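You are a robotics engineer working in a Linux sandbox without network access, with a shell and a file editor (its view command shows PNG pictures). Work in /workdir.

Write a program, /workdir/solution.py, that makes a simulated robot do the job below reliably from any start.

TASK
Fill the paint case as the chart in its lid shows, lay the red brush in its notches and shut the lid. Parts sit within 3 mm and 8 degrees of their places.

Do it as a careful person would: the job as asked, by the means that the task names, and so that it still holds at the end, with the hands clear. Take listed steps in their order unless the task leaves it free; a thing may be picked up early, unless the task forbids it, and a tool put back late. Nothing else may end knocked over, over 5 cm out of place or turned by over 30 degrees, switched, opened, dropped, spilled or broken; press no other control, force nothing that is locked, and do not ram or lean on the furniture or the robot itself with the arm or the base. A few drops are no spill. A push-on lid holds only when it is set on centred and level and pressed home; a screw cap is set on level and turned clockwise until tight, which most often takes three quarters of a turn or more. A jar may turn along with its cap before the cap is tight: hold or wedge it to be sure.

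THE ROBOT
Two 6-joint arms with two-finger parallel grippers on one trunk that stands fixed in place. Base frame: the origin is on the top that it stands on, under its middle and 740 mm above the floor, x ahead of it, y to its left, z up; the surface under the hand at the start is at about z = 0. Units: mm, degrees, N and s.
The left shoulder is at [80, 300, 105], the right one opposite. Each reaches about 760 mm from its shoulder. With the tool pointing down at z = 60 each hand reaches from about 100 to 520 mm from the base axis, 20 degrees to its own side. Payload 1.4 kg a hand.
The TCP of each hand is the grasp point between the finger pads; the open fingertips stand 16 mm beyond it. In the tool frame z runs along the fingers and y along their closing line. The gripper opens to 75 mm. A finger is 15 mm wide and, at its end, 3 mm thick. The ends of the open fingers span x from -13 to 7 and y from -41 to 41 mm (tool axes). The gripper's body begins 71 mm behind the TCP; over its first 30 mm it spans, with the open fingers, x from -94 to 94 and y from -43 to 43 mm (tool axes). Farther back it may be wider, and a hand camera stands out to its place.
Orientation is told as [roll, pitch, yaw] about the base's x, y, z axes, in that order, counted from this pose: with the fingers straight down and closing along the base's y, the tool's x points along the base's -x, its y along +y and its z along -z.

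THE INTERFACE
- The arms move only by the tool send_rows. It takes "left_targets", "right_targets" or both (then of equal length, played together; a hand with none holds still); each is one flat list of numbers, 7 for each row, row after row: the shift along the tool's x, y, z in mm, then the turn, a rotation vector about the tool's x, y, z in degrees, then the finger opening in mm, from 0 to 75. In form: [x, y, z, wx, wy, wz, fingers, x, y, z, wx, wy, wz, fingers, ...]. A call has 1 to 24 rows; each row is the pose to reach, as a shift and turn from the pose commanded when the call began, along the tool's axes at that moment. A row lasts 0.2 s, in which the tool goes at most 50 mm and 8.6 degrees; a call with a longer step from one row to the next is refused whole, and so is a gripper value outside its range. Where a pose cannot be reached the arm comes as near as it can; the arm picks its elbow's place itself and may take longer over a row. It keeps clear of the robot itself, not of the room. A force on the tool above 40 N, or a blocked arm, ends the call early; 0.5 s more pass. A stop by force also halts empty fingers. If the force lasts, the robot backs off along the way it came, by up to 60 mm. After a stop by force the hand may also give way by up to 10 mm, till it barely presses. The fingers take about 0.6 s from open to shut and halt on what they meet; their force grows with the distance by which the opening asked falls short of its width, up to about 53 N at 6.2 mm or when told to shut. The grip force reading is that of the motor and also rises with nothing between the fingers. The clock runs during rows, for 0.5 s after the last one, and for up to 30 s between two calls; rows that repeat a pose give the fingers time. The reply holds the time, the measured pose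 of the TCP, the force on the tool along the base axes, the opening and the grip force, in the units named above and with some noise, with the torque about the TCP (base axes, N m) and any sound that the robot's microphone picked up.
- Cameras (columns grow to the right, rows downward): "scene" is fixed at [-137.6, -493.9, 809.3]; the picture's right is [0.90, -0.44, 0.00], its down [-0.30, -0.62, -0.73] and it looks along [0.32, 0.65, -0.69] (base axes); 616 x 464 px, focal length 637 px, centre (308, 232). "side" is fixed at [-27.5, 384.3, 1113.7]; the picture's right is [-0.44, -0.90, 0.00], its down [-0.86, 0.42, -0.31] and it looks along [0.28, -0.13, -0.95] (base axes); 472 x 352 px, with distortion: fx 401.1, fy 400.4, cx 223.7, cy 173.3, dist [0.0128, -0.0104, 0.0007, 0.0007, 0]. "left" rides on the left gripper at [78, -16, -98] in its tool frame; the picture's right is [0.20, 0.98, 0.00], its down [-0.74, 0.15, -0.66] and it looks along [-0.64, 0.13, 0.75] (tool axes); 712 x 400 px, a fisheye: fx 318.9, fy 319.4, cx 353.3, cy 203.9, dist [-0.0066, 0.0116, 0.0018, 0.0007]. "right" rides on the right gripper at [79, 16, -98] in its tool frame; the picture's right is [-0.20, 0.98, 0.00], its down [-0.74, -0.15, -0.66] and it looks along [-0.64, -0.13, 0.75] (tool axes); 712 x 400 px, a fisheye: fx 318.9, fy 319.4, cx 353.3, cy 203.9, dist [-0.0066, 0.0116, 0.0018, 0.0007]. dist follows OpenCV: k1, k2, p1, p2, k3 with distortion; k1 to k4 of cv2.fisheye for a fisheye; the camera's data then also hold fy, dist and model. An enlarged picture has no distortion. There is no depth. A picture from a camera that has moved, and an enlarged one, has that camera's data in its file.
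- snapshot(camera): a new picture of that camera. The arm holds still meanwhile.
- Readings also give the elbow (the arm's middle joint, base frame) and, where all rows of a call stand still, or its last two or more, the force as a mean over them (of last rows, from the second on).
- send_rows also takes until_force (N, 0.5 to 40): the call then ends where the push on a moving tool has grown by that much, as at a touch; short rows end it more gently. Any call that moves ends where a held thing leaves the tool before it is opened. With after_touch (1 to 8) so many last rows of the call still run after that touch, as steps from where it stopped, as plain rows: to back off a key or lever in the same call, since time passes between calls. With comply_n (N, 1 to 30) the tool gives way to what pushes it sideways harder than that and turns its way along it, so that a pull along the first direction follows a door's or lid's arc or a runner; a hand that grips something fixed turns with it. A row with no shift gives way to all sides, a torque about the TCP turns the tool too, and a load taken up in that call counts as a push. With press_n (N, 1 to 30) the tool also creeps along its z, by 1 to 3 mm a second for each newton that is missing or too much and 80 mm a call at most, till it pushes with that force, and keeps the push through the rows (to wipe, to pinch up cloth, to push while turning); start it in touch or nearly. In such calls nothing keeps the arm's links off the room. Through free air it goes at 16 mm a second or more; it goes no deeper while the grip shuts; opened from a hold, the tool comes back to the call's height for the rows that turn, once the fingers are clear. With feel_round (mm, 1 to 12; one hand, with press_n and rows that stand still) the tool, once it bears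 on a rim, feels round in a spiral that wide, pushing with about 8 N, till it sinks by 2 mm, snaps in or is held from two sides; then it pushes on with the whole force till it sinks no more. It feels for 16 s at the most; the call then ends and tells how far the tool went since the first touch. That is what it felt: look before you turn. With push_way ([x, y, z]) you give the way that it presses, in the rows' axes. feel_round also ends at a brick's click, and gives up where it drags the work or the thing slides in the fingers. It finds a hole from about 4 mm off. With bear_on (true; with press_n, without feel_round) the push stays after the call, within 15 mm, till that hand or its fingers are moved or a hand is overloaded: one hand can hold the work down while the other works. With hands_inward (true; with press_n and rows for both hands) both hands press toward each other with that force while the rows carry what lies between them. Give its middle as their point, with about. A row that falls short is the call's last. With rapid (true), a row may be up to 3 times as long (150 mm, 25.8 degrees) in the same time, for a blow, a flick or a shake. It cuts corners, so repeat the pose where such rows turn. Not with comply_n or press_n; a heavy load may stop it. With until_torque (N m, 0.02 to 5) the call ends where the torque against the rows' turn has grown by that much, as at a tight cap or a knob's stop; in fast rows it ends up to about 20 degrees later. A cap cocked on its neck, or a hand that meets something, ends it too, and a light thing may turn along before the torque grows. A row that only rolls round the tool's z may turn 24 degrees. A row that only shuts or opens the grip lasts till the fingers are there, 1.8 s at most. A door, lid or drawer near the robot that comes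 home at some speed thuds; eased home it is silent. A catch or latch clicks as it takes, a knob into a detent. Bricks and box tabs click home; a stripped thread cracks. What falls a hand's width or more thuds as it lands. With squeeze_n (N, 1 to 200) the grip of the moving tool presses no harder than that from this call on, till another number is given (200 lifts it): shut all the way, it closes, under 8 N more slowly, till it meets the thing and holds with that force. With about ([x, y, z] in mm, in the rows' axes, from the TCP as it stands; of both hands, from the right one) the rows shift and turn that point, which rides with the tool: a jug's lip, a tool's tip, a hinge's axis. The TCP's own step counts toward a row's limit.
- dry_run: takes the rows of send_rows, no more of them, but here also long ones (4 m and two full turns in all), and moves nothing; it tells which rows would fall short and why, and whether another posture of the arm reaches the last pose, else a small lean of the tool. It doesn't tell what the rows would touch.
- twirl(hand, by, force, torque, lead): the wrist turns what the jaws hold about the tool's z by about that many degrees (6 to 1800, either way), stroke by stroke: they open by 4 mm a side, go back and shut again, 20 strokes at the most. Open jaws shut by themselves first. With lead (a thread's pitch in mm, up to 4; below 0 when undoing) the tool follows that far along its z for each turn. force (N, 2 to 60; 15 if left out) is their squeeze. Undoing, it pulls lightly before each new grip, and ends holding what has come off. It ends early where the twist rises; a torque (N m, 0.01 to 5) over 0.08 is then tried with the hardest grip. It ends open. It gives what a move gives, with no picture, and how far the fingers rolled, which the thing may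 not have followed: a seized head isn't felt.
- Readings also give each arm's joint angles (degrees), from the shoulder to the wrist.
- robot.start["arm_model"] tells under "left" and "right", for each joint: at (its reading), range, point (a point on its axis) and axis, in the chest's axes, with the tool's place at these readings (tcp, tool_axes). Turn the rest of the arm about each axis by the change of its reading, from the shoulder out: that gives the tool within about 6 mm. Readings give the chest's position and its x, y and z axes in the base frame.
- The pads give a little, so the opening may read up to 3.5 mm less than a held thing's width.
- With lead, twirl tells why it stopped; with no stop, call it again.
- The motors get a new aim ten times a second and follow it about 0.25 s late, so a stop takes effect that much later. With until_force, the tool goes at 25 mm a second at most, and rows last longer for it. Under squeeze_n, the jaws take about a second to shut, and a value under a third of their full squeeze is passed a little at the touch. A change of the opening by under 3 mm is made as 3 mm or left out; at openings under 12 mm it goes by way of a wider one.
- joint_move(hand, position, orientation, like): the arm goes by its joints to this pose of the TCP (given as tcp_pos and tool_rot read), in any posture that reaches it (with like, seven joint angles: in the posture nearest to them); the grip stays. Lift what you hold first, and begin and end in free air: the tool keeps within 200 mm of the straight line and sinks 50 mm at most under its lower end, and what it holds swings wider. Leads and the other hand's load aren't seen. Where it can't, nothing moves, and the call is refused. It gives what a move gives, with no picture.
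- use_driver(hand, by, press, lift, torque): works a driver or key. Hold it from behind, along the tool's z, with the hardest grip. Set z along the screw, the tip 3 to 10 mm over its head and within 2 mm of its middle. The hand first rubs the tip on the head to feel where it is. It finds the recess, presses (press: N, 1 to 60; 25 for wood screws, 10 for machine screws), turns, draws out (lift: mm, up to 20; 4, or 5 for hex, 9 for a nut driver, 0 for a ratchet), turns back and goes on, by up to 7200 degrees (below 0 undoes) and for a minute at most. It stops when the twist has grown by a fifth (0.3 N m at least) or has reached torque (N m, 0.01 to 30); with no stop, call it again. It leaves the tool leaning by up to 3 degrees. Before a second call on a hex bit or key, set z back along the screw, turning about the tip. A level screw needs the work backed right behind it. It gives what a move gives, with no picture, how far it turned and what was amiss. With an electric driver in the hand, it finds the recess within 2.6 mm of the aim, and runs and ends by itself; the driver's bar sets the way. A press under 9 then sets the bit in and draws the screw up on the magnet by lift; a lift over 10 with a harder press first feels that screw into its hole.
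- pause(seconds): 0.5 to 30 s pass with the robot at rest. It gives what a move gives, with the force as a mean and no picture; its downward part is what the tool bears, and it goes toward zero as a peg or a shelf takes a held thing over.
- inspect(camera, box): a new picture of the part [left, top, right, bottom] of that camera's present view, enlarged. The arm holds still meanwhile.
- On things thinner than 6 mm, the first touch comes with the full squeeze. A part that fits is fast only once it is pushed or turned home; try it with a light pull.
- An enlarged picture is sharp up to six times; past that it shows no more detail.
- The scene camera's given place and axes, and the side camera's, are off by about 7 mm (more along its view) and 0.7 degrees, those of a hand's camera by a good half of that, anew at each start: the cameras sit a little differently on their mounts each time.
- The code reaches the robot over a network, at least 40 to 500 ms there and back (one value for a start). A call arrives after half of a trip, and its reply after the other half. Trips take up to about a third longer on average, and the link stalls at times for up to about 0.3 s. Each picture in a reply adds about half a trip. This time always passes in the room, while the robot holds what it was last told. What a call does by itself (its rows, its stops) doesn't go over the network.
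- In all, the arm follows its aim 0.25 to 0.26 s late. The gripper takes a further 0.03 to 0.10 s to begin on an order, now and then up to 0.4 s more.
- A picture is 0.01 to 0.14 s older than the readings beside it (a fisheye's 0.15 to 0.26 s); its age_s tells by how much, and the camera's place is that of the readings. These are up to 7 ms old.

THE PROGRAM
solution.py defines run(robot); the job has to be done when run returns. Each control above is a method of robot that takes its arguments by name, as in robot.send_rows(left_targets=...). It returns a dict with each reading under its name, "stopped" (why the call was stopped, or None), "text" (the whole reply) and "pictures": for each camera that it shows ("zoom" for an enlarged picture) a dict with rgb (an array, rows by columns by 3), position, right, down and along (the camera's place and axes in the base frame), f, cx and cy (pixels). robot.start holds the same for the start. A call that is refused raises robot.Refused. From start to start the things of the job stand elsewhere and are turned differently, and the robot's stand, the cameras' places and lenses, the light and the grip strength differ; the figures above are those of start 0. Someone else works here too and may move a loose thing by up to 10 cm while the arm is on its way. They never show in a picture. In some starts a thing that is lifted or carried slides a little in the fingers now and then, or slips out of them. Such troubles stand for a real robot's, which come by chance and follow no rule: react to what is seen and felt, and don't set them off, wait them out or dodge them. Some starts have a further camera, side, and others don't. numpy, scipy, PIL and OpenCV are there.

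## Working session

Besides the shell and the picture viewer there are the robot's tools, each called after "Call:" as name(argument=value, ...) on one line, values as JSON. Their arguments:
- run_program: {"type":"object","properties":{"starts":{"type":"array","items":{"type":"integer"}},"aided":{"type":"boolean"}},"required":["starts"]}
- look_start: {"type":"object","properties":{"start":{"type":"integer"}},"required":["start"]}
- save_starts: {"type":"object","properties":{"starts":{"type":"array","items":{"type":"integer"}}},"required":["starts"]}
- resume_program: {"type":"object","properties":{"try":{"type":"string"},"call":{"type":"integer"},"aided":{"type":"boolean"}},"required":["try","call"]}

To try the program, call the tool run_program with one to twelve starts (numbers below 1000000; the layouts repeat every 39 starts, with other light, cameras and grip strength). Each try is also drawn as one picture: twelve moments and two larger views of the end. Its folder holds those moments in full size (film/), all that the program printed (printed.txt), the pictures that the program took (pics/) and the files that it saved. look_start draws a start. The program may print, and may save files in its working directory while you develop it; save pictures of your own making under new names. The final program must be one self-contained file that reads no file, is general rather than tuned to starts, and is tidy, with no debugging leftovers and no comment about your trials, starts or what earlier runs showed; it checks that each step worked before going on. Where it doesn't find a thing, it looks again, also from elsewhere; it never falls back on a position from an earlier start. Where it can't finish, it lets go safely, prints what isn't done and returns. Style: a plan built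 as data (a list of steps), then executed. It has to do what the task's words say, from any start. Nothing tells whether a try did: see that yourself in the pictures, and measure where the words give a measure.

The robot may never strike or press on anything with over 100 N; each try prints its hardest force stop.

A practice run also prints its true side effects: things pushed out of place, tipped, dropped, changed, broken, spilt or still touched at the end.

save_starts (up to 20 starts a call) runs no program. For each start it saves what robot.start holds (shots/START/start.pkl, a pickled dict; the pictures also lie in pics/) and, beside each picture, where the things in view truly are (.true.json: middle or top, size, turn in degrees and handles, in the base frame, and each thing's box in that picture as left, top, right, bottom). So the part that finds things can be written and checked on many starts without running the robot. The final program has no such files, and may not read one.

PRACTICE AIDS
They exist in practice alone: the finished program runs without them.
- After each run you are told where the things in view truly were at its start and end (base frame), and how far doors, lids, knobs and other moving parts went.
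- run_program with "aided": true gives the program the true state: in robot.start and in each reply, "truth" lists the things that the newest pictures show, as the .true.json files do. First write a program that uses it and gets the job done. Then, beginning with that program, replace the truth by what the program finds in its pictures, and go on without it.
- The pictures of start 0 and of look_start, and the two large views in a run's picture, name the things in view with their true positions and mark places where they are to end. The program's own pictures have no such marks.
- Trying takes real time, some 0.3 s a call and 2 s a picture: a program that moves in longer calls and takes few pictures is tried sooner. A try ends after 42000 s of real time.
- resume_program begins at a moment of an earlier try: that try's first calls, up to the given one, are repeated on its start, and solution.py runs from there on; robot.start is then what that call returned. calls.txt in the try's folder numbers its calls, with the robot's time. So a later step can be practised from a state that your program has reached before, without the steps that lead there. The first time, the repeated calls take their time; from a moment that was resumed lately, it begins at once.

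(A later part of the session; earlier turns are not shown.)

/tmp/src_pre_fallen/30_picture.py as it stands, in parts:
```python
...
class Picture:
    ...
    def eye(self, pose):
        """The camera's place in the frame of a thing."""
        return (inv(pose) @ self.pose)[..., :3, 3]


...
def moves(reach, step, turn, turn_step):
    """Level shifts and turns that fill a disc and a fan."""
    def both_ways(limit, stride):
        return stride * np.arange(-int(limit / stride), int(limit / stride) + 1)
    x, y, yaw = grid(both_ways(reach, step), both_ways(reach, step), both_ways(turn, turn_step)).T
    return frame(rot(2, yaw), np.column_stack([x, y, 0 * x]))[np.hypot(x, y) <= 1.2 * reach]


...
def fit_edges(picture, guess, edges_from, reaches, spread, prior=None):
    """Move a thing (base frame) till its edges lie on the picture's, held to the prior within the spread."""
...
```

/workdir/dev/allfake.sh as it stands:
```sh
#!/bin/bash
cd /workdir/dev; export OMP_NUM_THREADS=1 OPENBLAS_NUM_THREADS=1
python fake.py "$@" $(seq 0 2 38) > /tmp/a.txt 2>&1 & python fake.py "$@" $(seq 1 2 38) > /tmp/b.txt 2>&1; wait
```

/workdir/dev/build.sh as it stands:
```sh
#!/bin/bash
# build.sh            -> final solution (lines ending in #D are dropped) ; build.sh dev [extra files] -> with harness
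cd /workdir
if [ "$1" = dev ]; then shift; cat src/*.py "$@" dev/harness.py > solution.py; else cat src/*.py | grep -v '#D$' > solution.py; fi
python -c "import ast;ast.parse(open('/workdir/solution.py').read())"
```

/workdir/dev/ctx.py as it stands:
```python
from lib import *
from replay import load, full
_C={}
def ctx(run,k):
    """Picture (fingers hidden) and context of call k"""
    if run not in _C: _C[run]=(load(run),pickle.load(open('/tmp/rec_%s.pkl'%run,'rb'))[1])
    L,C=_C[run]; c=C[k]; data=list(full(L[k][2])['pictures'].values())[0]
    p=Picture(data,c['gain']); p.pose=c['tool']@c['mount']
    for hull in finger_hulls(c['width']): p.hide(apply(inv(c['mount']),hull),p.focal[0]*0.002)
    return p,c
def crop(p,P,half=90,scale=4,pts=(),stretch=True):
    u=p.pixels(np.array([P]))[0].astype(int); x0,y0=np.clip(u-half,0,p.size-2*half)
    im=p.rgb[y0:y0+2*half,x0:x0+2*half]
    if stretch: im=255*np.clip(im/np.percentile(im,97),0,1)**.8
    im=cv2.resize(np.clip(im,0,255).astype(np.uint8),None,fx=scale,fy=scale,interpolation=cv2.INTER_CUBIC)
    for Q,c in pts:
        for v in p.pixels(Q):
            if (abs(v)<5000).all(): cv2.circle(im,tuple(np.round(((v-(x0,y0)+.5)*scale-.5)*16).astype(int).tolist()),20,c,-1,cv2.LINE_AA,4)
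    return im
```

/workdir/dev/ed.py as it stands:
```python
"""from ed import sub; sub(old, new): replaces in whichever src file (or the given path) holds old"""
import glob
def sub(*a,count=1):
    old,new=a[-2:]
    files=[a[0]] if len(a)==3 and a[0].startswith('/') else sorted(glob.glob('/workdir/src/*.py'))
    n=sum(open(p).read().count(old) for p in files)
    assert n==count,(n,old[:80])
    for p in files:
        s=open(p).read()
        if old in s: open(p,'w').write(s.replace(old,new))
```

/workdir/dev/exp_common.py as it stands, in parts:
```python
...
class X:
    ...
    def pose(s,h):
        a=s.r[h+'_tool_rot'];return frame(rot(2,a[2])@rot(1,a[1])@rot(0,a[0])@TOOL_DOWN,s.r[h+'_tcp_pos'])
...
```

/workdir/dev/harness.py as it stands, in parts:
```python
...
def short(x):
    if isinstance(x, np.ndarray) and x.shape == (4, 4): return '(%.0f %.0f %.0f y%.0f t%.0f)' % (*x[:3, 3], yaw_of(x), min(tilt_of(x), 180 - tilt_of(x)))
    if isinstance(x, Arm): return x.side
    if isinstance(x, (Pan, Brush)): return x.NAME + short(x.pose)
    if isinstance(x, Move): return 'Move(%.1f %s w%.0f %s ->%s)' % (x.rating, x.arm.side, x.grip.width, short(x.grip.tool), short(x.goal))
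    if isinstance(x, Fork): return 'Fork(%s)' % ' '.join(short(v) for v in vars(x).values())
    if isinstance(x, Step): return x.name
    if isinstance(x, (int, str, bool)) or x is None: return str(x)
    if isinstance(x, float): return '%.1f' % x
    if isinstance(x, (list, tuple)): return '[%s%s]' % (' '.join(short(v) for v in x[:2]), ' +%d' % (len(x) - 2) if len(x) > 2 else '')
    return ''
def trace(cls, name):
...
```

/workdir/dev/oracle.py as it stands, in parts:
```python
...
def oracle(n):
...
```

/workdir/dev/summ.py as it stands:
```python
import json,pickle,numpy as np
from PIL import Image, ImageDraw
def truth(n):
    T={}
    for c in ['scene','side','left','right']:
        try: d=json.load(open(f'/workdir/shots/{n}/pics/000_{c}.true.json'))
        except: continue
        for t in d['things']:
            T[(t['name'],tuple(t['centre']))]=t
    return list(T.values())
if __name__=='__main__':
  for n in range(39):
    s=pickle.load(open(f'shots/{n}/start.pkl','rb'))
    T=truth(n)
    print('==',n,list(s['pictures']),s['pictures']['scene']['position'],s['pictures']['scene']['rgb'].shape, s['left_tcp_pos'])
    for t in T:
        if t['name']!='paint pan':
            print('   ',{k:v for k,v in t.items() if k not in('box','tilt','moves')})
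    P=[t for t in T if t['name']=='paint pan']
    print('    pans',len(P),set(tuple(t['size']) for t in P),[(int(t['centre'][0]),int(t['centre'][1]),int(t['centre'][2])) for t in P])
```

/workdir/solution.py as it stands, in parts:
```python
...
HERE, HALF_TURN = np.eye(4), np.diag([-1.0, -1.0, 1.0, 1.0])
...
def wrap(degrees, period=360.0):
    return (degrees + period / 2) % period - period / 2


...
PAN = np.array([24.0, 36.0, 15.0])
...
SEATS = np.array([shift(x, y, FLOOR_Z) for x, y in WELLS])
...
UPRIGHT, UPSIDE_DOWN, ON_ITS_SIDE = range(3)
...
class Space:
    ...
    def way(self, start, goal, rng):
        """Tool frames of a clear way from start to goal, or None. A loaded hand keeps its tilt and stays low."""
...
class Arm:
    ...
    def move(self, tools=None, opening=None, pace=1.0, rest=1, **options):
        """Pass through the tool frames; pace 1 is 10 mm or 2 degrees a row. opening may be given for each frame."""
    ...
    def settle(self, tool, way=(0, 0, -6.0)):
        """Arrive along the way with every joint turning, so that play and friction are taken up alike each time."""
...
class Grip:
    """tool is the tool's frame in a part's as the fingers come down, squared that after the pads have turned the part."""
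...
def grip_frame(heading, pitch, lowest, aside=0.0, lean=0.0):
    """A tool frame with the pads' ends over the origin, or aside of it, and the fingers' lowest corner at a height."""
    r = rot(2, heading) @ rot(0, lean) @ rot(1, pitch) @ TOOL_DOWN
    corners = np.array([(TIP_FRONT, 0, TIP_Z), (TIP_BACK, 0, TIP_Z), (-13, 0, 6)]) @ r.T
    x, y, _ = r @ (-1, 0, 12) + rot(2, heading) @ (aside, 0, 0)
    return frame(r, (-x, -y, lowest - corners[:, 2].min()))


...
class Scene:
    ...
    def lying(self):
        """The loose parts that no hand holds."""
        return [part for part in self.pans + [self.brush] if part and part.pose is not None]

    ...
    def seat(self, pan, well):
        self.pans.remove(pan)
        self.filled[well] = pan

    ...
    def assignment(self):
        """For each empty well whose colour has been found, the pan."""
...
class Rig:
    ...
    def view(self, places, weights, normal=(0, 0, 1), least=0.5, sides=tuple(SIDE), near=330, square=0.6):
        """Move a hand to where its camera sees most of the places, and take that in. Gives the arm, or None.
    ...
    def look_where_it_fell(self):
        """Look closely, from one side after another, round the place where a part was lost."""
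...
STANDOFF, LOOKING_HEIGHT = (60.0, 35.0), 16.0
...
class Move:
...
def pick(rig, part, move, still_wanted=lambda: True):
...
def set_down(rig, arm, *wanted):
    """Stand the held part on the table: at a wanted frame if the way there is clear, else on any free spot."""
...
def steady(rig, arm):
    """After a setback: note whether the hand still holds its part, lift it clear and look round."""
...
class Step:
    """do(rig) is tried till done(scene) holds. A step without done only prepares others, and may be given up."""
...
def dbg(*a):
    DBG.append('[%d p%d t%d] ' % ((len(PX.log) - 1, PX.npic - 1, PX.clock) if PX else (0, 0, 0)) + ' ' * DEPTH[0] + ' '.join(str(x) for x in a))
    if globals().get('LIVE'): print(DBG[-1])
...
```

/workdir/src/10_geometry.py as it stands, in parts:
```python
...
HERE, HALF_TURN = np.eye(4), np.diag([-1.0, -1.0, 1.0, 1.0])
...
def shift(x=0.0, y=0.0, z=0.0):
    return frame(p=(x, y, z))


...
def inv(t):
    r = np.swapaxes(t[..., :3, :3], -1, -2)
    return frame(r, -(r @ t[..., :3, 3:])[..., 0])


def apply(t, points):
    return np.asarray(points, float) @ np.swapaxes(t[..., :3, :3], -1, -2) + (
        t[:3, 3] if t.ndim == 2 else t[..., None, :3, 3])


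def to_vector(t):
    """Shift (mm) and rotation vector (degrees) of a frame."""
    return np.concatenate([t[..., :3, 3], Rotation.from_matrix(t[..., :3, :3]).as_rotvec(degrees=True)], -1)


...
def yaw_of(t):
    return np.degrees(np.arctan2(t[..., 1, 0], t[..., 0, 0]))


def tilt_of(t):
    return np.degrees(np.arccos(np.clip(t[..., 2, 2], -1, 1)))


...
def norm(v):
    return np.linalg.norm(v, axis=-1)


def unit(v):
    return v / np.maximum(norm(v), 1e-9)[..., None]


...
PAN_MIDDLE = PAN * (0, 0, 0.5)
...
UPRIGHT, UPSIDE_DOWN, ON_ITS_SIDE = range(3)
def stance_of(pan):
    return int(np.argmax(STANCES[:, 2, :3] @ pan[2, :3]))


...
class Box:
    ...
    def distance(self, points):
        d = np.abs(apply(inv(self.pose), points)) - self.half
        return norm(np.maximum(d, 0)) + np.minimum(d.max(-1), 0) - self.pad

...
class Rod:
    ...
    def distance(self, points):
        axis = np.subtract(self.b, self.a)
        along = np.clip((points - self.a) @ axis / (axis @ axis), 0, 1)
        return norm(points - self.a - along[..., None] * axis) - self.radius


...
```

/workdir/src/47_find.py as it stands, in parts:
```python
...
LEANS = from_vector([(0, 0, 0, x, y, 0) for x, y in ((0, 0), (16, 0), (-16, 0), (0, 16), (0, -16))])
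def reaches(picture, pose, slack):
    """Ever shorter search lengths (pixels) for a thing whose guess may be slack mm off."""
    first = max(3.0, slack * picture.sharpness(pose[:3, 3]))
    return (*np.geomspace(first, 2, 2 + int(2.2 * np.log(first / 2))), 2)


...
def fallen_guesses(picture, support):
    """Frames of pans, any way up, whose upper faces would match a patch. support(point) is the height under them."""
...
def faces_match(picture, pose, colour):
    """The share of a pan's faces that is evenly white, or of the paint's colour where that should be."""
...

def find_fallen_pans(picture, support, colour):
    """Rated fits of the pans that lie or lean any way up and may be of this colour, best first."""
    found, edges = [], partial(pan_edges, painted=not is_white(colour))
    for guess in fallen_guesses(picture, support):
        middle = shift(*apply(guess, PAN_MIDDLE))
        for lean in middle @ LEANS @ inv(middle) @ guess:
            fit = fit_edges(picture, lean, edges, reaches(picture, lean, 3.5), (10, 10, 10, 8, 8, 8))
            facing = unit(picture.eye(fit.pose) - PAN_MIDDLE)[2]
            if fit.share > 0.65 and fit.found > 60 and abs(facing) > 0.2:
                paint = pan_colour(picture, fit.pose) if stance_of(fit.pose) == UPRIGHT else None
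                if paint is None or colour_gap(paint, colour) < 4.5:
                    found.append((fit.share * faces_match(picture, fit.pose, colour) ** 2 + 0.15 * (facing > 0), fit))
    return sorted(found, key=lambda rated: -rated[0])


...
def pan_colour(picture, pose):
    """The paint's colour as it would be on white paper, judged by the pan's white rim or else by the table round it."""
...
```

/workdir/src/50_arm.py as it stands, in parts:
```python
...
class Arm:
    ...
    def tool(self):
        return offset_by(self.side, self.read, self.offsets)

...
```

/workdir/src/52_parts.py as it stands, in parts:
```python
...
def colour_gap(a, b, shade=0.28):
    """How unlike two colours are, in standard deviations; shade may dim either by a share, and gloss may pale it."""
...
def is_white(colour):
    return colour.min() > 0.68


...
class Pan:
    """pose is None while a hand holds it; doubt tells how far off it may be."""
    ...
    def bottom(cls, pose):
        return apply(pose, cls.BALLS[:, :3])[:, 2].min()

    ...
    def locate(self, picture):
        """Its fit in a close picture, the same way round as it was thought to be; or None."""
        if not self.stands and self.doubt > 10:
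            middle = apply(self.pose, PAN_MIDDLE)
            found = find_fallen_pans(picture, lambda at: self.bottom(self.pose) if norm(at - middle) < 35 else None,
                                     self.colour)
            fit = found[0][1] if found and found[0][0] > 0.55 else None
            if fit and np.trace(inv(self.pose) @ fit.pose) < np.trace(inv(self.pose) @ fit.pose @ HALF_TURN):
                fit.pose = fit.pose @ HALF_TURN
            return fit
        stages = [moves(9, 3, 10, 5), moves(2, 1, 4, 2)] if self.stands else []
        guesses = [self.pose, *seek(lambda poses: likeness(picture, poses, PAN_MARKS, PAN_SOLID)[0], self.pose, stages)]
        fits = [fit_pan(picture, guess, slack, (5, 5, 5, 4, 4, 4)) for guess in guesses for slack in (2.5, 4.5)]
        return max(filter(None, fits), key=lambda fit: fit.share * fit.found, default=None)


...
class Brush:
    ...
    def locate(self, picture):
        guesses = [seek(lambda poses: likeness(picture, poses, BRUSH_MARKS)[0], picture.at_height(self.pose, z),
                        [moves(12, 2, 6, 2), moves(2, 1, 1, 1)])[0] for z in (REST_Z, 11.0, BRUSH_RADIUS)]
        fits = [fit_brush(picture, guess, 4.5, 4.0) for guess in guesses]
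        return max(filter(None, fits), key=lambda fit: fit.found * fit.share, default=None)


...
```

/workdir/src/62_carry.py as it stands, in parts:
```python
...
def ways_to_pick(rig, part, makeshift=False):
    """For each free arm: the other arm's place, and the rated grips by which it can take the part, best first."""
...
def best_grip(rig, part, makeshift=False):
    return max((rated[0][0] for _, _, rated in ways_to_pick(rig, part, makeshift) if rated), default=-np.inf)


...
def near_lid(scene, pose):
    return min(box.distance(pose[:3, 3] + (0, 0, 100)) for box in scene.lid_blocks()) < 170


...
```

View /workdir/view/m.png

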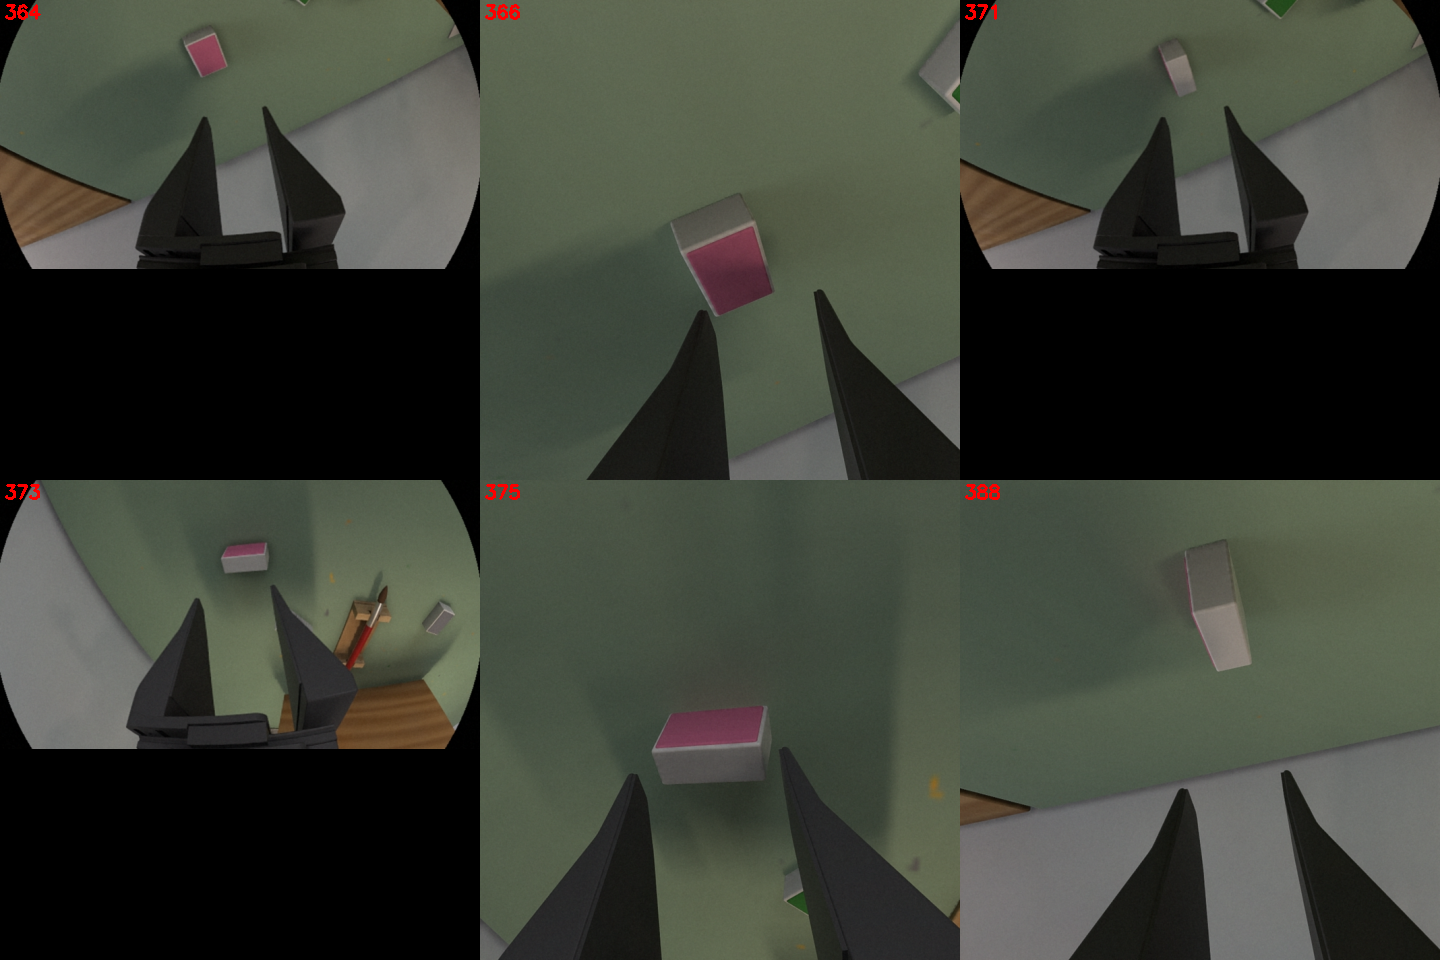

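```bash
cd /workdir/dev; export OMP_NUM_THREADS=1; cat > t29.py <<'E'
import oracle as O, sys
from lib import *
for n in map(int,sys.argv[1:]):
    rig=O.oracle(n); sc=rig.scene
    for pan in sc.pans:
        b=best_grip(rig,pan)
        if b>=4: continue
        kinds={}
        for arm,_,rated in ways_to_pick(rig,pan,True):
            for r,g in rated:
                d=to_vector(inv(g.squared)@g.tool); y=g.tool[:3,1]
                k=('a' if norm((g.tool[:2,3]-g.squared[:2,3]))>4 and abs(y[2])<.01 and max(abs(y[:2]))>.99 else '')+('l' if abs(y[2])>.01 else '')+('s' if max(abs(unit(y[:2])))<.99 else '')+'%d'%g.width
                kinds.setdefault(k,round(r-g.liking,1))
        loc=apply(inv(sc.case),pan.pose[:3,3])
        others=[norm(q.pose[:2,3]-pan.pose[:2,3]) for q in sc.pans if q is not pan]
        print(n,pan.pose[:2,3].astype(int),'case',loc[:2].astype(int),'lid' if near_lid(sc,pan.pose) else '','edge %d'%sc.table.distance(pan.pose[:3,3]),'nb %d'%min(others),'%.1f'%b,kinds,flush=True)
E
(python t29.py $(seq 0 2 38) > /tmp/a.txt & python t29.py $(seq 1 2 38) > /tmp/b.txt; wait); sort -n /tmp/a.txt /tmp/b.txt | sed "s/np.float64//g; s/[()']//g"
```

```text
0 [248  35] case [117 143] lid edge 333 nb 115 -inf {l36: 10.1, ls36: 11.5}
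1 [ 293 -192] case [112 148] lid edge 369 nb 92 -inf {}
1 [ 507 -207] case [-101  170] lid edge 210 nb 82 -inf {}
2 [439 100] case [-107  167] lid edge 95 nb 257 -inf {}
3 [153 258] case [-180 -191]  edge 350 nb 99 -inf {l36: 8.3, a24: 6.3, ls24: 8.8, ls36: 5.2, l24: 7.2}
3 [500 -62] case [133 161] lid edge 215 nb 87 -inf {l24: 4.7, ls36: 7.1}
3 [524  55] case [ 15 183] lid edge 105 nb 119 -inf {}
3 [584 -86] case [155 245] lid edge 130 nb 87 -inf {l24: 10.1, s36: 10.1, s24: 10.1, ls24: 9.1, ls36: 9.6}
4 [ 499 -173] case [127 139] lid edge 215 nb 130 -inf {}
4 [ 626 -145] case [ 93 265] lid edge 90 nb 117 -inf {l24: 9.9, s24: 10.0, a24: 4.3, ls24: 8.5}
4 [555 -51] case [  3 189] lid edge 160 nb 117 -inf {}
5 [163 234] case [-188  125] lid edge 341 nb 125 -inf {s24: 11.0, l24: 10.3, a24: 7.7, 24: 0.0}
7 [ 361 -244] case [-38 220] lid edge 355 nb 98 -1.9 {l36: 12.2, a24: 12.3, l24: 12.1, ls36: 11.9, s24: 12.2, 24: 7.3, ls24: 11.0, s36: 8.4}
8 [ 575 -233] case [ 92 247] lid edge 140 nb 147 3.2 {l24: 10.5, 24: 6.7, s24: 10.5, a24: 7.1, ls24: 9.4}
9 [ 517 -125] case [ 14 157] lid edge 155 nb 198 -inf {}
10 [441 273] case [-113  145] lid edge 78 nb 118 -inf {}
11 [427  28] case [ 40 128] lid edge 100 nb 253 -inf {}
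12 [526  88] case [ 78 189] lid edge 148 nb 221 -inf {}
13 [121 188] case [223  77] lid edge 424 nb 149 -5.2 {l24: 13.5, a36: 9.5, l36: 9.6, a24: 10.8, ls24: 9.4, 24: 1.7}
13 [333  30] case [-13 196] lid edge 380 nb 98 -inf {l24: 11.5, ls24: 10.3, ls36: 9.7}
14 [ 143 -361] case [ 184 -149]  edge 415 nb 183 -inf {a24: 12.5, ls24: 11.7, s24: 10.9, ls36: 8.8}
17 [ 485 -286] case [ 39 221] lid edge 230 nb 219 1.7 {l24: 11.2, a24: 11.3, 24: 8.8, s24: 11.2, s36: 10.1, ls24: 10.1, l36: 6.8, ls36: 10.0}
18 [  70 -146] case [ 220 -278]  edge 365 nb 118 -inf {l36: 11.0, l24: 8.3, s24: 11.1, ls24: 9.9, ls36: 9.4, a36: 4.6, 36: 1.4, s36: 3.3}
18 [636 -51] case [155 291] lid edge 45 nb 272 -inf {ls24: 8.3, ls36: 6.0, l36: 1.1}
20 [ 472 -179] case [ 96 146] lid edge 170 nb 106 -inf {}
21 [294  80] case [-132  152] lid edge 209 nb 78 -inf {l24: 0.9, ls24: 9.9}
23 [ 300 -223] case [-20 175] lid edge 373 nb 99 -inf {}
23 [ 560 -129] case [-278   77] lid edge 155 nb 61 -1.8 {l24: 5.9, ls24: 6.5, l36: 10.4, s36: 10.4, s24: 10.4, a36: 6.9, ls36: 10.0, 36: -0.3}
24 [133 388] case [ 323 -135]  edge 360 nb 107 -inf {l36: 11.1, l24: 9.8, s36: 13.0, ls36: 13.0, ls24: 11.2}
24 [212  95] case [153 116] lid edge 364 nb 80 -inf {a36: 10.7, s36: 11.6, ls36: 12.1, l36: 8.9, 36: 1.0, ls24: 10.1, l24: 0.1}
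25 [362 -20] case [ 27 167] lid edge 353 nb 222 -inf {}
25 [599  37] case [-207  101] lid edge 115 nb 243 -3.0 {a24: 9.8, l24: 9.8, s24: 9.9, 24: 5.3, l36: 8.1}
28 [ 176 -250] case [127 237] lid edge 395 nb 93 -inf {l36: 10.4, l24: 9.1, s24: 11.2, ls36: 6.6, s36: 2.9}
29 [ 504 -261] case [124 156] lid edge 210 nb 222 -inf {}
31 [ 466 -186] case [ 38 128] lid edge 207 nb 136 -inf {}
32 [202  45] case [138 160] lid edge 435 nb 72 -inf {l36: 12.3, ls36: 11.9, s24: 7.8, ls24: 8.0, l24: 10.0}
32 [283  -3] case [ 58 210] lid edge 385 nb 65 3.4 {l24: 11.6, a24: 8.1, s24: 10.3, 24: 6.3, ls24: 10.5, l36: 10.2, ls36: 10.2}
32 [593  62] case [-252  150] lid edge 120 nb 305 -inf {ls36: 9.4, s24: 8.1, ls24: 8.7}
34 [ 584 -122] case [ 89 265] lid edge 130 nb 283 -inf {l24: 10.2, l36: 8.4, s24: 10.2, a24: 5.6, ls24: 9.1, ls36: 7.6}
35 [ 36 151] case [ 111 -226]  edge 541 nb 233 -2.2 {l24: 13.4, a24: 11.2, 24: 8.9, s24: 11.2, ls24: 11.6, s36: 7.3, ls36: 7.6}
35 [369 -75] case [ 63 172] lid edge 227 nb 123 -inf {}
35 [480  24] case [-83 191] lid edge 103 nb 148 -inf {l36: 8.3}
36 [386 140] case [-89 156] lid edge 135 nb 92 -inf {}
37 [  34 -161] case [ 162 -462]  edge 435 nb 205 -inf {s24: 9.5, l24: 6.9, ls24: 9.7}
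38 [426 138] case [-57 137] lid edge 119 nb 97 -inf {}
38 [464 228] case [-144  179] lid edge 40 nb 97 -inf {}
```

```bash
cd /workdir/dev; export OMP_NUM_THREADS=1; cat > t30.py <<'E'
from ctx import *
import time
run='27_40'; ims=[]
def short(T): return '(%.0f %.0f %.0f y%.0f t%.0f)'%(*T[:3,3],yaw_of(T),tilt_of(T))
rng=np.random.default_rng(0)
for k in (135,147,155,164,180,193,201,286,298,309,316,326,332,375,388,402,413,429,443):
    try: p,c=ctx(run,k)
    except KeyError: print(k,'none'); continue
    i=int(np.argmin([norm(q[:2,3]-c['tool'][:2,3]) if q is not None else 1e9 for q in c['pans']]))
    pan=Pan(c['pans'][i],15.,[(5,c['colours'][i])]); t=time.time()
    fit=pan.locate(p)
    print(k,short(pan.pose),'->',fit and (short(fit.pose),'%.2f/%d'%(fit.share,fit.found),'faces %.2f'%faces_match(p,fit.pose,pan.colour)),'%.1fs'%(time.time()-t))
    E=lambda T:apply(T,pan.edges(p.eye(T))[:,:3])
    ims.append(crop(p,apply(pan.pose,PAN_MIDDLE),130,1,[(E(pan.pose),(255,0,0))]+([(E(fit.pose),(0,255,255))] if fit else [])))
ims+=[ims[0]*0]*(-len(ims)%5)
cv2.imwrite('/workdir/view/m.png',np.vstack([np.hstack(ims[i:i+5]) for i in range(0,len(ims),5)])[...,::-1])
E
cat > /tmp/e.py <<'E'
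import sys; sys.path.insert(0,'/workdir/dev')
from ed import sub
sub('''        if not self.stands and self.doubt > 10:
            middle = apply(self.pose, PAN_MIDDLE)
            found = find_fallen_pans(picture, lambda at: self.bottom(self.pose) if norm(at - middle) < 35 else None,
                                     self.colour)
            fit = found[0][1] if found and found[0][0] > 0.55 else None
            if fit and np.trace(inv(self.pose) @ fit.pose) < np.trace(inv(self.pose) @ fit.pose @ HALF_TURN):
                fit.pose = fit.pose @ HALF_TURN
            return fit
''','''        if not self.stands and self.doubt > 10:
            middle = shift(*apply(self.pose, PAN_MIDDLE))
            rated = [rate_fallen_pan(picture, guess, self.colour) for guess in middle @ moves(10, 5, 20, 20) @ inv(middle) @ self.pose]
            rating, fit = max(rated, key=lambda pair: pair[0])
            return fit if rating > 0.45 else None
''')
sub('''def find_fallen_pans(picture, support, colour):
    """Rated fits of the pans that lie or lean any way up and may be of this colour, best first."""
    found, edges = [], partial(pan_edges, painted=not is_white(colour))
    for guess in fallen_guesses(picture, support):
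        middle = shift(*apply(guess, PAN_MIDDLE))
        for lean in middle @ LEANS @ inv(middle) @ guess:
            fit = fit_edges(picture, lean, edges, reaches(picture, lean, 3.5), (10, 10, 10, 8, 8, 8))
            facing = unit(picture.eye(fit.pose) - PAN_MIDDLE)[2]
            if fit.share > 0.65 and fit.found > 60 and abs(facing) > 0.2:
                paint = pan_colour(picture, fit.pose) if stance_of(fit.pose) == UPRIGHT else None
                if paint is None or colour_gap(paint, colour) < 4.5:
                    found.append((fit.share * faces_match(picture, fit.pose, colour) ** 2 + 0.15 * (facing > 0), fit))
    return sorted(found, key=lambda rated: -rated[0])
''','''def rate_fallen_pan(picture, guess, colour):
    """How much a pan of this colour, posed about so, is borne out by the picture; and its fit."""
    edges = partial(pan_edges, painted=not is_white(colour))
    fit = fit_edges(picture, guess, edges, reaches(picture, guess, 3.5), (10, 10, 10, 8, 8, 8))
    if fit.share < 0.6 or fit.found < 50:
        return 0.0, fit
    paint = pan_colour(picture, fit.pose) if stance_of(fit.pose) == UPRIGHT else None
    like = paint is None or colour_gap(paint, colour) < 4.5
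    return like * fit.share * faces_match(picture, fit.pose, colour) ** 2, fit


def find_fallen_pans(picture, support, colour):
    """Rated fits of the pans that lie or lean any way up and may be of this colour, best first.

    Which way up a pan is shows only if its paint faces clearly toward the camera, which is surest, or away from it.
    """
    found = []
    for guess in fallen_guesses(picture, support):
        middle = shift(*apply(guess, PAN_MIDDLE))
        for lean in middle @ LEANS @ inv(middle) @ guess:
            rating, fit = rate_fallen_pan(picture, lean, colour)
            facing = unit(picture.eye(fit.pose) - PAN_MIDDLE)[2]
            found += [(rating + 0.15 * (facing > 0), fit)] if rating and abs(facing) > 0.2 else []
    return sorted(found, key=lambda rated: -rated[0])
''')
E
python /tmp/e.py && python t30.py
```

```text
135 (497 -64 6 y-177 t13) -> None 1.3s
147 (505 -69 11 y27 t1) -> ('(503 -70 12 y26 t1)', '0.91/149', 'faces 0.85') 1.2s
155 (423 -15 26 y-177 t176) -> None 1.1s
164 (459 -67 26 y-177 t176) -> None 1.0s
180 (503 -70 12 y27 t7) -> ('(504 -69 13 y26 t0)', '0.91/149', 'faces 0.90') 1.2s
193 (504 -70 11 y26 t1) -> ('(504 -70 12 y26 t1)', '0.91/148', 'faces 0.91') 1.0s
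201 (504 -69 10 y26 t1) -> ('(504 -70 12 y26 t1)', '0.92/150', 'faces 0.89') 1.0s
286 (331 62 6 y177 t24) -> ('(334 60 7 y176 t24)', '0.98/160', 'faces 0.80') 1.0s
298 (335 58 6 y-6 t25) -> ('(334 59 7 y-5 t24)', '0.92/150', 'faces 0.86') 1.0s
309 (332 58 6 y175 t26) -> ('(334 59 6 y176 t24)', '0.82/134', 'faces 0.92') 1.1s
316 (334 60 6 y175 t19) -> ('(334 59 7 y175 t24)', '0.90/147', 'faces 0.88') 1.0s
326 (335 59 6 y176 t25) -> ('(335 58 6 y175 t24)', '0.92/151', 'faces 0.90') 1.0s
332 (420 -14 27 y-177 t173) -> None 1.0s
375 (542 -367 0 y88 t0) -> None 0.1s
388 (541 -364 12 y87 t90) -> ('(537 -360 16 y7 t89)', '0.84/109', 'faces 0.94') 1.0s
402 (544 -358 12 y88 t90) -> ('(539 -361 15 y25 t90)', '0.81/105', 'faces 0.99') 1.0s
413 (544 -360 12 y87 t90) -> ('(541 -359 14 y-3 t90)', '0.80/104', 'faces 0.99') 1.0s
429 (543 -360 12 y88 t90) -> ('(537 -360 17 y11 t88)', '0.86/111', 'faces 0.94') 1.0s
443 (543 -359 12 y88 t90) -> ('(537 -358 16 y10 t88)', '0.84/109', 'faces 0.94') 1.0s
```

```bash
cd /workdir; sed -n '/^class Arm/,$p' src/50_arm.py
```

```text
class Arm:
    """Poses given to and taken from an arm are true ones: the readings, corrected by learned joint offsets."""

    def __init__(self, robot, side, reckoning):
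        self.robot, self.side, self.reckoning = robot, side, reckoning
        self.gain, self.mount, self.mount_known = np.ones(3, np.float32), MOUNT[side], False
        self.take_readings(robot.start)
        self.sent, self.opening = self.read, min(self.width, OPEN)
        self.load, self.at_lid, self.spoilt = None, None, []
        self.lens = self.adopt(robot.start["pictures"][side])

    def take_readings(self, reply):
        roll, pitch, yaw = reply[self.side + "_tool_rot"]
        self.read = frame(rot(2, yaw) @ rot(1, pitch) @ rot(0, roll) @ TOOL_DOWN, reply[self.side + "_tcp_pos"])
        self.width = reply[self.side + "_width"]

    @property
    def offsets(self):
        return self.reckoning.state[Reckoning.SLOTS[self.side]]

    @property
    def tool(self):
        return offset_by(self.side, self.read, self.offsets)

    @property
    def aim(self):
        return offset_by(self.side, self.sent, self.offsets)

    def shadow(self):
        """The strip of table under the arm."""
        base = arm_base(self.side)
        x, y = self.tool[:2, 3] - base[:2]
        return block(flat(*base[:2], np.degrees(np.arctan2(y, x))), (-90, -70, 0), (np.hypot(x, y), 70, 1))

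    def hide_load(self, picture, pad):
        picture.hide(apply(inv(self.mount), self.load.part.block(self.load.held, pad).corners()), 1)

    def load_balls(self):
        return None if self.load is None else self.load.balls()

    def balls(self, tool=None):
        return arm_balls(self.side, joints_of(self.side, self.tool if tool is None else tool), self.width,
                         self.load_balls())

    def move(self, tools=None, opening=None, pace=1.0, rest=1, **options):
        """Pass through the tool frames; pace 1 is 10 mm or 2 degrees a row. opening may be given for each frame."""
        opening = np.clip(self.opening if opening is None else opening, 0, OPEN)
        rows, openings = [self.sent], np.atleast_1d(opening)
        if tools is not None:
            corners = np.concatenate([[self.sent], offset_by(self.side, np.reshape(tools, (-1, 4, 4)), -self.offsets)])
            legs = to_vector(inv(corners[:-1]) @ corners[1:])
            times = np.r_[0, np.cumsum(np.maximum(norm(legs[:, :3]) / 10, norm(legs[:, 3:]) / 2) / pace + 1e-6)]
            places = np.interp(np.linspace(0, times[-1], int(times[-1]) + 2)[1:], times, np.arange(len(times)))
            leg = np.minimum(places.astype(int), len(legs) - 1)
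            rows = list(corners[leg] @ from_vector(legs[leg] * (places - leg)[:, None]))
            openings = np.interp(places, np.arange(1, len(times)), np.broadcast_to(opening, len(legs)))
        self.play(rows + rows[-1:] * rest, np.r_[openings, [openings[-1]] * rest], **options)

    def play(self, rows, openings, **options):
        """Send poses, in the arm's own reckoning, one to a row."""
        for first in range(0, len(rows), 24):
            part, self.opening = np.array(rows[first:first + 24]), openings[first:first + 24][-1]
            targets = np.column_stack([to_vector(inv(self.sent) @ part), openings[first:first + 24]])
            reply = self.robot.send_rows(**{self.side + "_targets": targets.ravel().tolist()}, **options)
            self.take_readings(reply)
            lag = to_vector(inv(self.read) @ part[-1])
            astray = norm(lag[:3]) > 25 or norm(lag[3:]) > 8
            self.sent = self.read if reply["stopped"] or astray else part[-1]
            if reply["stopped"] or astray:
                raise Setback(reply["stopped"] or f"the {self.side} arm fell short of its aim")
            if self.load and self.width < self.load.width - 4:
                raise Setback(f"the {self.load.part.NAME} left the {self.side} hand")

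    def settle(self, tool, way=(0, 0, -6.0)):
        """Arrive along the way with every joint turning, so that play and friction are taken up alike each time."""
        end = joints_of(self.side, tool)
        lead = joints_of(self.side, shift(*np.negative(way)) @ tool) - end
        lead = np.where(np.abs(lead) < 0.02, 1, np.sign(lead)) * np.maximum(np.abs(lead), (0.8, 0.6, 0.6, 1.1, 1.1, 1.1))
        start = links_of(self.side, end + lead)[3]
        count = int(max(norm(start[:3, 3] - self.aim[:3, 3]) / 15, norm(to_vector(inv(self.aim) @ start)[3:]) / 4)) + 1
        tools = [*between(self.aim, start, np.arange(1, count + 1) / count),
                 *links_of(self.side, end + np.outer((1, 0.65, 0.3, 0, 0), lead))[3]]
        self.play(list(offset_by(self.side, np.array(tools), -self.offsets)), np.full(len(tools), self.opening))

    def follow(self, tools, openings, stride):
        """Go along tool frames, so many at a time, making up for how far the arm has sagged or trailed so far."""
        for first in range(0, len(tools), stride):
            lag = np.clip(self.aim[:3, 3] - self.tool[:3, 3], -12, 12)
            self.move(shift(*lag) @ np.array(tools[first:first + stride]), openings[first:first + stride], pace=0.7)

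    def lower(self, point, height, up):
        """Sink, by the readings, till a point in the tool's frame is down at a height along up."""
        for _ in range(3):
            left = apply(self.tool, point) @ up - height
            if left < 0.7:
                break
            self.move(shift(*-min(left, 8.0) * up) @ self.aim, pace=0.3)

    def look(self, at=None, half_width=200):
        """An enlarged picture from the hand's camera round a point, with the fingers marked as hidden."""
        self.lens.pose = self.tool @ self.mount
        middle = self.lens.centre if at is None else self.lens.pixels(np.array([at]))[0]
        half = np.minimum(half_width, self.lens.size / 2)
        middle = np.clip(middle, half, self.lens.size - half)
        box = np.round(np.r_[middle - half, middle + half]).astype(int).tolist()
        return self.adopt(self.robot.inspect(camera=self.side, box=box)["pictures"]["zoom"])

    def glance(self):
        return self.adopt(self.robot.snapshot(camera=self.side)["pictures"][self.side])

    def adopt(self, data):
        picture = Picture(data, self.gain)
        self.gain = picture.gain
        if not self.mount_known:
            self.find_mount(picture)
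        self.place(picture)
        for hull in finger_hulls(self.width):
            picture.hide(apply(inv(self.mount), hull), picture.focal[0] * (0.002 if self.mount_known else 0.04))
        return picture

    def place(self, picture):
        """Give a picture the camera's present pose, and how far that may be off."""
        picture.pose, slot = self.tool @ self.mount, Reckoning.SLOTS[self.side]
        nudged = offset_by(self.side, self.read, self.offsets + 0.1 * np.eye(6)) @ self.mount
        slopes = to_vector(inv(picture.pose) @ nudged).T / 0.1
        spread = np.sqrt(np.diag(slopes @ self.reckoning.covariance[slot, slot] @ slopes.T))
        picture.slack, picture.skew = 0.6 * norm(spread[:3]), np.radians(0.8 + 0.35 * norm(spread[3:]))

    def find_mount(self, picture):
        """Find where the camera really sits on the hand from how it sees the open fingers."""
        if self.width < 55:
            return
        picture.pose = MOUNT[self.side]
        reaches = np.array((14, 9, 6, 4, 3, 2, 2)) * max(1, picture.focal[0] / 450)
        fits = [fit_edges(picture, shift(*picture.pose[:3, :3] @ seed), lambda eye: finger_edges(self.width), reaches,
                          (4, 4, 4, 0.4, 0.4, 0.4), HERE) for seed in grid((-3, 3), (0,), (-5, 5))]
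        best = max(fits, key=lambda fit: fit.found)
        if best.share > 0.78 and best.shown > 60:
            self.mount, self.mount_known = inv(best.pose) @ picture.pose, True

    def learn(self, picture, fit, is_case):
        """Refine the joint offsets from a thing that lies flat on the table; moves picture and fit along."""
        in_tool = inv(self.tool) @ fit.pose
        self.reckoning.learn(self.side, self.read, in_tool, fit.covariance, is_case)
        self.place(picture)
        fit.pose = self.tool @ in_tool
```

```bash
cd /workdir; export OMP_NUM_THREADS=1; cat > /tmp/e.py <<'E'
import sys; sys.path.insert(0,'/workdir/dev')
from ed import sub
sub('''        ways = [way for way in itertools.product((0, 1, -1), repeat=3) if not (way[0] and way[2])]
        return [Grip(grip_frame(heading + 20 * skew, pitch, 7.0, aside * (15 - width / 4), lean * 380 / width),
                     grip_frame(heading, pitch, 7.0), width, width + 10 + 8 * abs(skew),
                     -2 - 0.04 * abs(pitch) - abs(aside) - 1.2 * abs(lean) - 4 * abs(skew))
                for heading, width in zip((0, 90, 180, 270), PAN[[1, 0, 1, 0]])
                for pitch in PITCHES for aside, lean, skew in ways * (not self.tumbled)]
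''','''        ways = [way for way in itertools.product((0, 1, -1), repeat=3) if not (way[0] and way[2])]
        return [Grip(grip_frame(heading + 15 * skew, pitch, 7.0 - abs(lean), aside * (15 - width / 4), lean * 340 / width),
                     grip_frame(heading, pitch, 7.0), width, width + 12 + 3 * abs(lean) + 5 * abs(skew),
                     -2 - 0.04 * abs(pitch) - abs(aside) - 1.5 * abs(lean) - 4 * abs(skew))
                for heading, width in zip((0, 90, 180, 270), PAN[[1, 0, 1, 0]])
                for pitch in PITCHES for aside, lean, skew in ways * self.stands]
''')
sub('''    arm.settle(pose @ grip.tool @ inv(arm.tool) @ arm.aim, (0, 0, -9.0))
''','''    aim = pose @ grip.tool @ inv(arm.tool) @ arm.aim
    arm.settle(shift(z=LOOKING_HEIGHT) @ aim)
    arm.move(aim, pace=0.6)
    dbg('down', to_vector(inv(pose @ grip.tool) @ arm.tool))  #D
''')
sub('''            if rating > least and pose is not None and (norm(middles - apply(pose, PAN_MIDDLE)) > 13).all():
''','''            if rating > least and pose is not None and (norm(middles - apply(pose, PAN_MIDDLE)) > 13).all() and (
                    not self.is_a_well(pose)):
''')
sub('''    def brought_to_rest(self, pose, eye):
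''','''    def is_a_well(self, pose):
        """An empty well looks much like a pan that lies upside down."""
        off = inv(self.case @ SEATS) @ pose
        return (stance_of(pose) == UPSIDE_DOWN and abs(wrap(yaw_of(off[0]), 180)) < 6
                and norm(off[:, :2, 3]).min() < 12)

    def brought_to_rest(self, pose, eye):
''')
sub('''self.case @ pose, 4.0
''','''self.case @ pose, 15.0
''')
sub('''    pan, seat = rig.scene.assignment().get(well), (rig.scene.case @ SEATS[well])[:3, 3]
    if pan in rig.scene.lying() and not pan.tumbled and norm(pan.pose[:2, 3] - seat[:2]) < 8:
        arm = rig.view(seat[None] + (0, 0, PAN[2]), np.ones(1), near=160, square=0.9)
''','''    pan, seat = rig.scene.assignment().get(well), rig.scene.case @ SEATS[well]
    off = inv(seat) @ pan.pose if pan in rig.scene.lying() else shift(z=np.inf)
    if norm(off[:3, 3]) < 9 and tilt_of(off) < 12 and abs(wrap(yaw_of(off), 180)) < 6:
        arm = rig.view(apply(seat, [(0, 0, PAN[2])]), np.ones(1), near=160, square=0.9)
''')
E
python /tmp/e.py; cat > dev/exp_make.py <<'E'

def make_test(rig):
    scene = rig.scene; rng = np.random.default_rng(5)
    kinds = [(0, 1, 0), (0, 0, 1), (0, 1, 1), (1, 1, 0), (0, 1, 0), (1, 0, 0)]
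    for n in range(24):
        kind, width = kinds[n % 6], (24, 36)[n // 6 % 2]
        liking = lambda g: g.liking
        offers = []
        for pan in rng.permutation([p for p in scene.pans if p.stands and not near_lid(scene, p.pose)])[:4]:
            for arm, _, rated in ways_to_pick(rig, pan, True):
                for r, g in rated:
                    d = g.tool; y = d[:3, 1]
                    k = (int(norm((g.tool[:2, 3] - g.squared[:2, 3])) > 5.5), int(abs(y[2]) > .01), int(max(abs(unit(y[:2]))) < .99))
                    if k == kind and g.width == width and r - g.liking > 6:
                        offers.append((rng.uniform(), pan, arm, g))
        if not offers: continue
        _, pan, arm, grip = max(offers, key=lambda o: o[0])
        try:
            dbg('!!TRY', kind, width, short(grip.tool), short(pan.pose))
            pick(rig, pan, Move(0, arm, grip, HERE))
            dbg('!!  width %.1f' % arm.width)
            set_down(rig, arm)
            dbg('!!  put', short(pan.pose), pan in scene.pans)
        except Setback as e:
            dbg('!!', e); steady(rig, arm)
            if arm.load: set_down(rig, arm)
            rig.look_where_it_fell()
PLAN = PLAN[:7] + [Step('make', make_test, tries=1)]
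E
dev/build.sh dev dev/exp_make.py; tail -c 300 solution.py; (cd dev; python fake.py 1 14)
```

```text
_exc())
    finally:
        print('calls', len(PX.log), 'pics', PX.npic, 'clock', PX.clock, 'real %.0f' % (time.time() - PX.t0), 'robot %.0f' % PX.inside)
        if not globals().get('LIVE'):
            pickle.dump(PX.log, open('log.pkl', 'wb')); open('dbg.txt', 'w').write('\n'.join(DBG) + '\n')
1 LEFT fill well 2 of the back row 14s 20 !fetch out pans from behind the lid: can't multiply sequence by non-int of type 'numpy.bool'*3; !fill well 2 of the back row: can't multiply sequence by non-int of type 'numpy.bool'*7 {}
14 LEFT fill well 1 of the front row 27s 131 lid(l -104 55); via; !fill well 1 of the front row: can't multiply sequence by non-int of type 'numpy.bool'*7 {'z': (-1.0, 'pan[ 426 -238]:move/lower/set_down/put_aside')}
```

```bash
cd /workdir; export OMP_NUM_THREADS=1; sed -i 's/for aside, lean, skew in ways \* self.stands\]/for aside, lean, skew in ways if not self.tumbled]/' src/52_parts.py; dev/build.sh dev dev/exp_make.py; (cd dev; python fake.py 14); (dev/allfake.sh > /dev/null 2>&1 &)
```

```text
14 OK 26s 253 lid(l -104 55); via*2; lid(r -104 -4) {'z': (-1.0, 'pan[ 426 -238]:move/lower/set_down/put_aside')}
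```

Call:
run_program(starts=[45], aided=true)

```text
start 45: the program ran to its end; ended at 910 s after 425 calls; force stops 0; side effects: none; picture: runs/028_start45/film.png
truly, at the start (base frame, mm): paint case middle [340.0, 14.0, 9.0], turned -93.0 degrees; paint pan middle [188.0, -160.0, 8.0], turned 174.0 degrees; paint pan middle [180.0, -280.0, 8.0], turned 32.0 degrees; paint pan middle [316.0, 381.0, 8.0], turned -136.0 degrees; paint pan middle [478.0, -220.0, 8.0], turned -1.0 degrees; paint pan middle [246.0, 270.0, 8.0], turned 34.0 degrees; paint pan middle [164.0, 49.0, 8.0], turned -73.0 degrees; paint pan middle [385.0, 355.0, 8.0], turned 11.0 degrees; paint pan middle [255.0, -441.0, 8.0], turned 90.0 degrees; paint pan middle [480.0, -379.0, 8.0], turned -138.0 degrees; paint pan middle [278.0, -235.0, 8.0], turned 24.0 degrees; paint pan middle [421.0, 206.0, 8.0], turned 77.0 degrees; paint pan middle [303.0, 231.0, 8.0], turned -7.0 degrees; watercolour brush middle [374.0, -275.0, 18.0], turned -125.0 degrees; brush rest middle [374.0, -275.0, 10.0], turned -125.0 degrees; leaflet middle [588.0, 235.0, 133.0], turned -85.0 degrees
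truly, at the end (base frame, mm): paint case middle [340.0, 14.0, 9.0], turned -93.0 degrees; paint pan middle [160.0, -174.0, 8.0], turned 133.0 degrees; paint pan middle [196.0, -304.0, 8.0], turned 174.0 degrees; paint pan middle [283.0, 384.0, 8.0], turned -90.0 degrees; paint pan middle [478.0, -220.0, 8.0], turned -1.0 degrees; paint pan middle [222.0, 302.0, 8.0], turned 161.0 degrees; paint pan middle [151.0, 104.0, 8.0], turned -147.0 degrees; paint pan middle [385.0, 355.0, 8.0], turned 11.0 degrees; paint pan middle [235.0, -425.0, 8.0], turned 83.0 degrees; paint pan middle [462.0, -364.0, 8.0], turned 94.0 degrees; paint pan middle [204.0, -239.0, 8.0], turned -55.0 degrees; paint pan middle [421.0, 206.0, 8.0], turned 77.0 degrees; paint pan middle [269.0, 231.0, 8.0], turned -163.0 degrees; watercolour brush middle [374.0, -275.0, 18.0], turned -125.0 degrees; brush rest middle [374.0, -275.0, 10.0], turned -125.0 degrees; leaflet middle [588.0, 235.0, 133.0], turned -85.0 degrees
truly, parts that move: paint case lid turns from 0 (shut) to 112 (open) degrees: 112 at the start, 112 to 112 on the way, 112 at the end
The case is filled, the brush laid in and the lid shut.
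calls 426 pics 111 clock 910.0 real 971 robot 789
```

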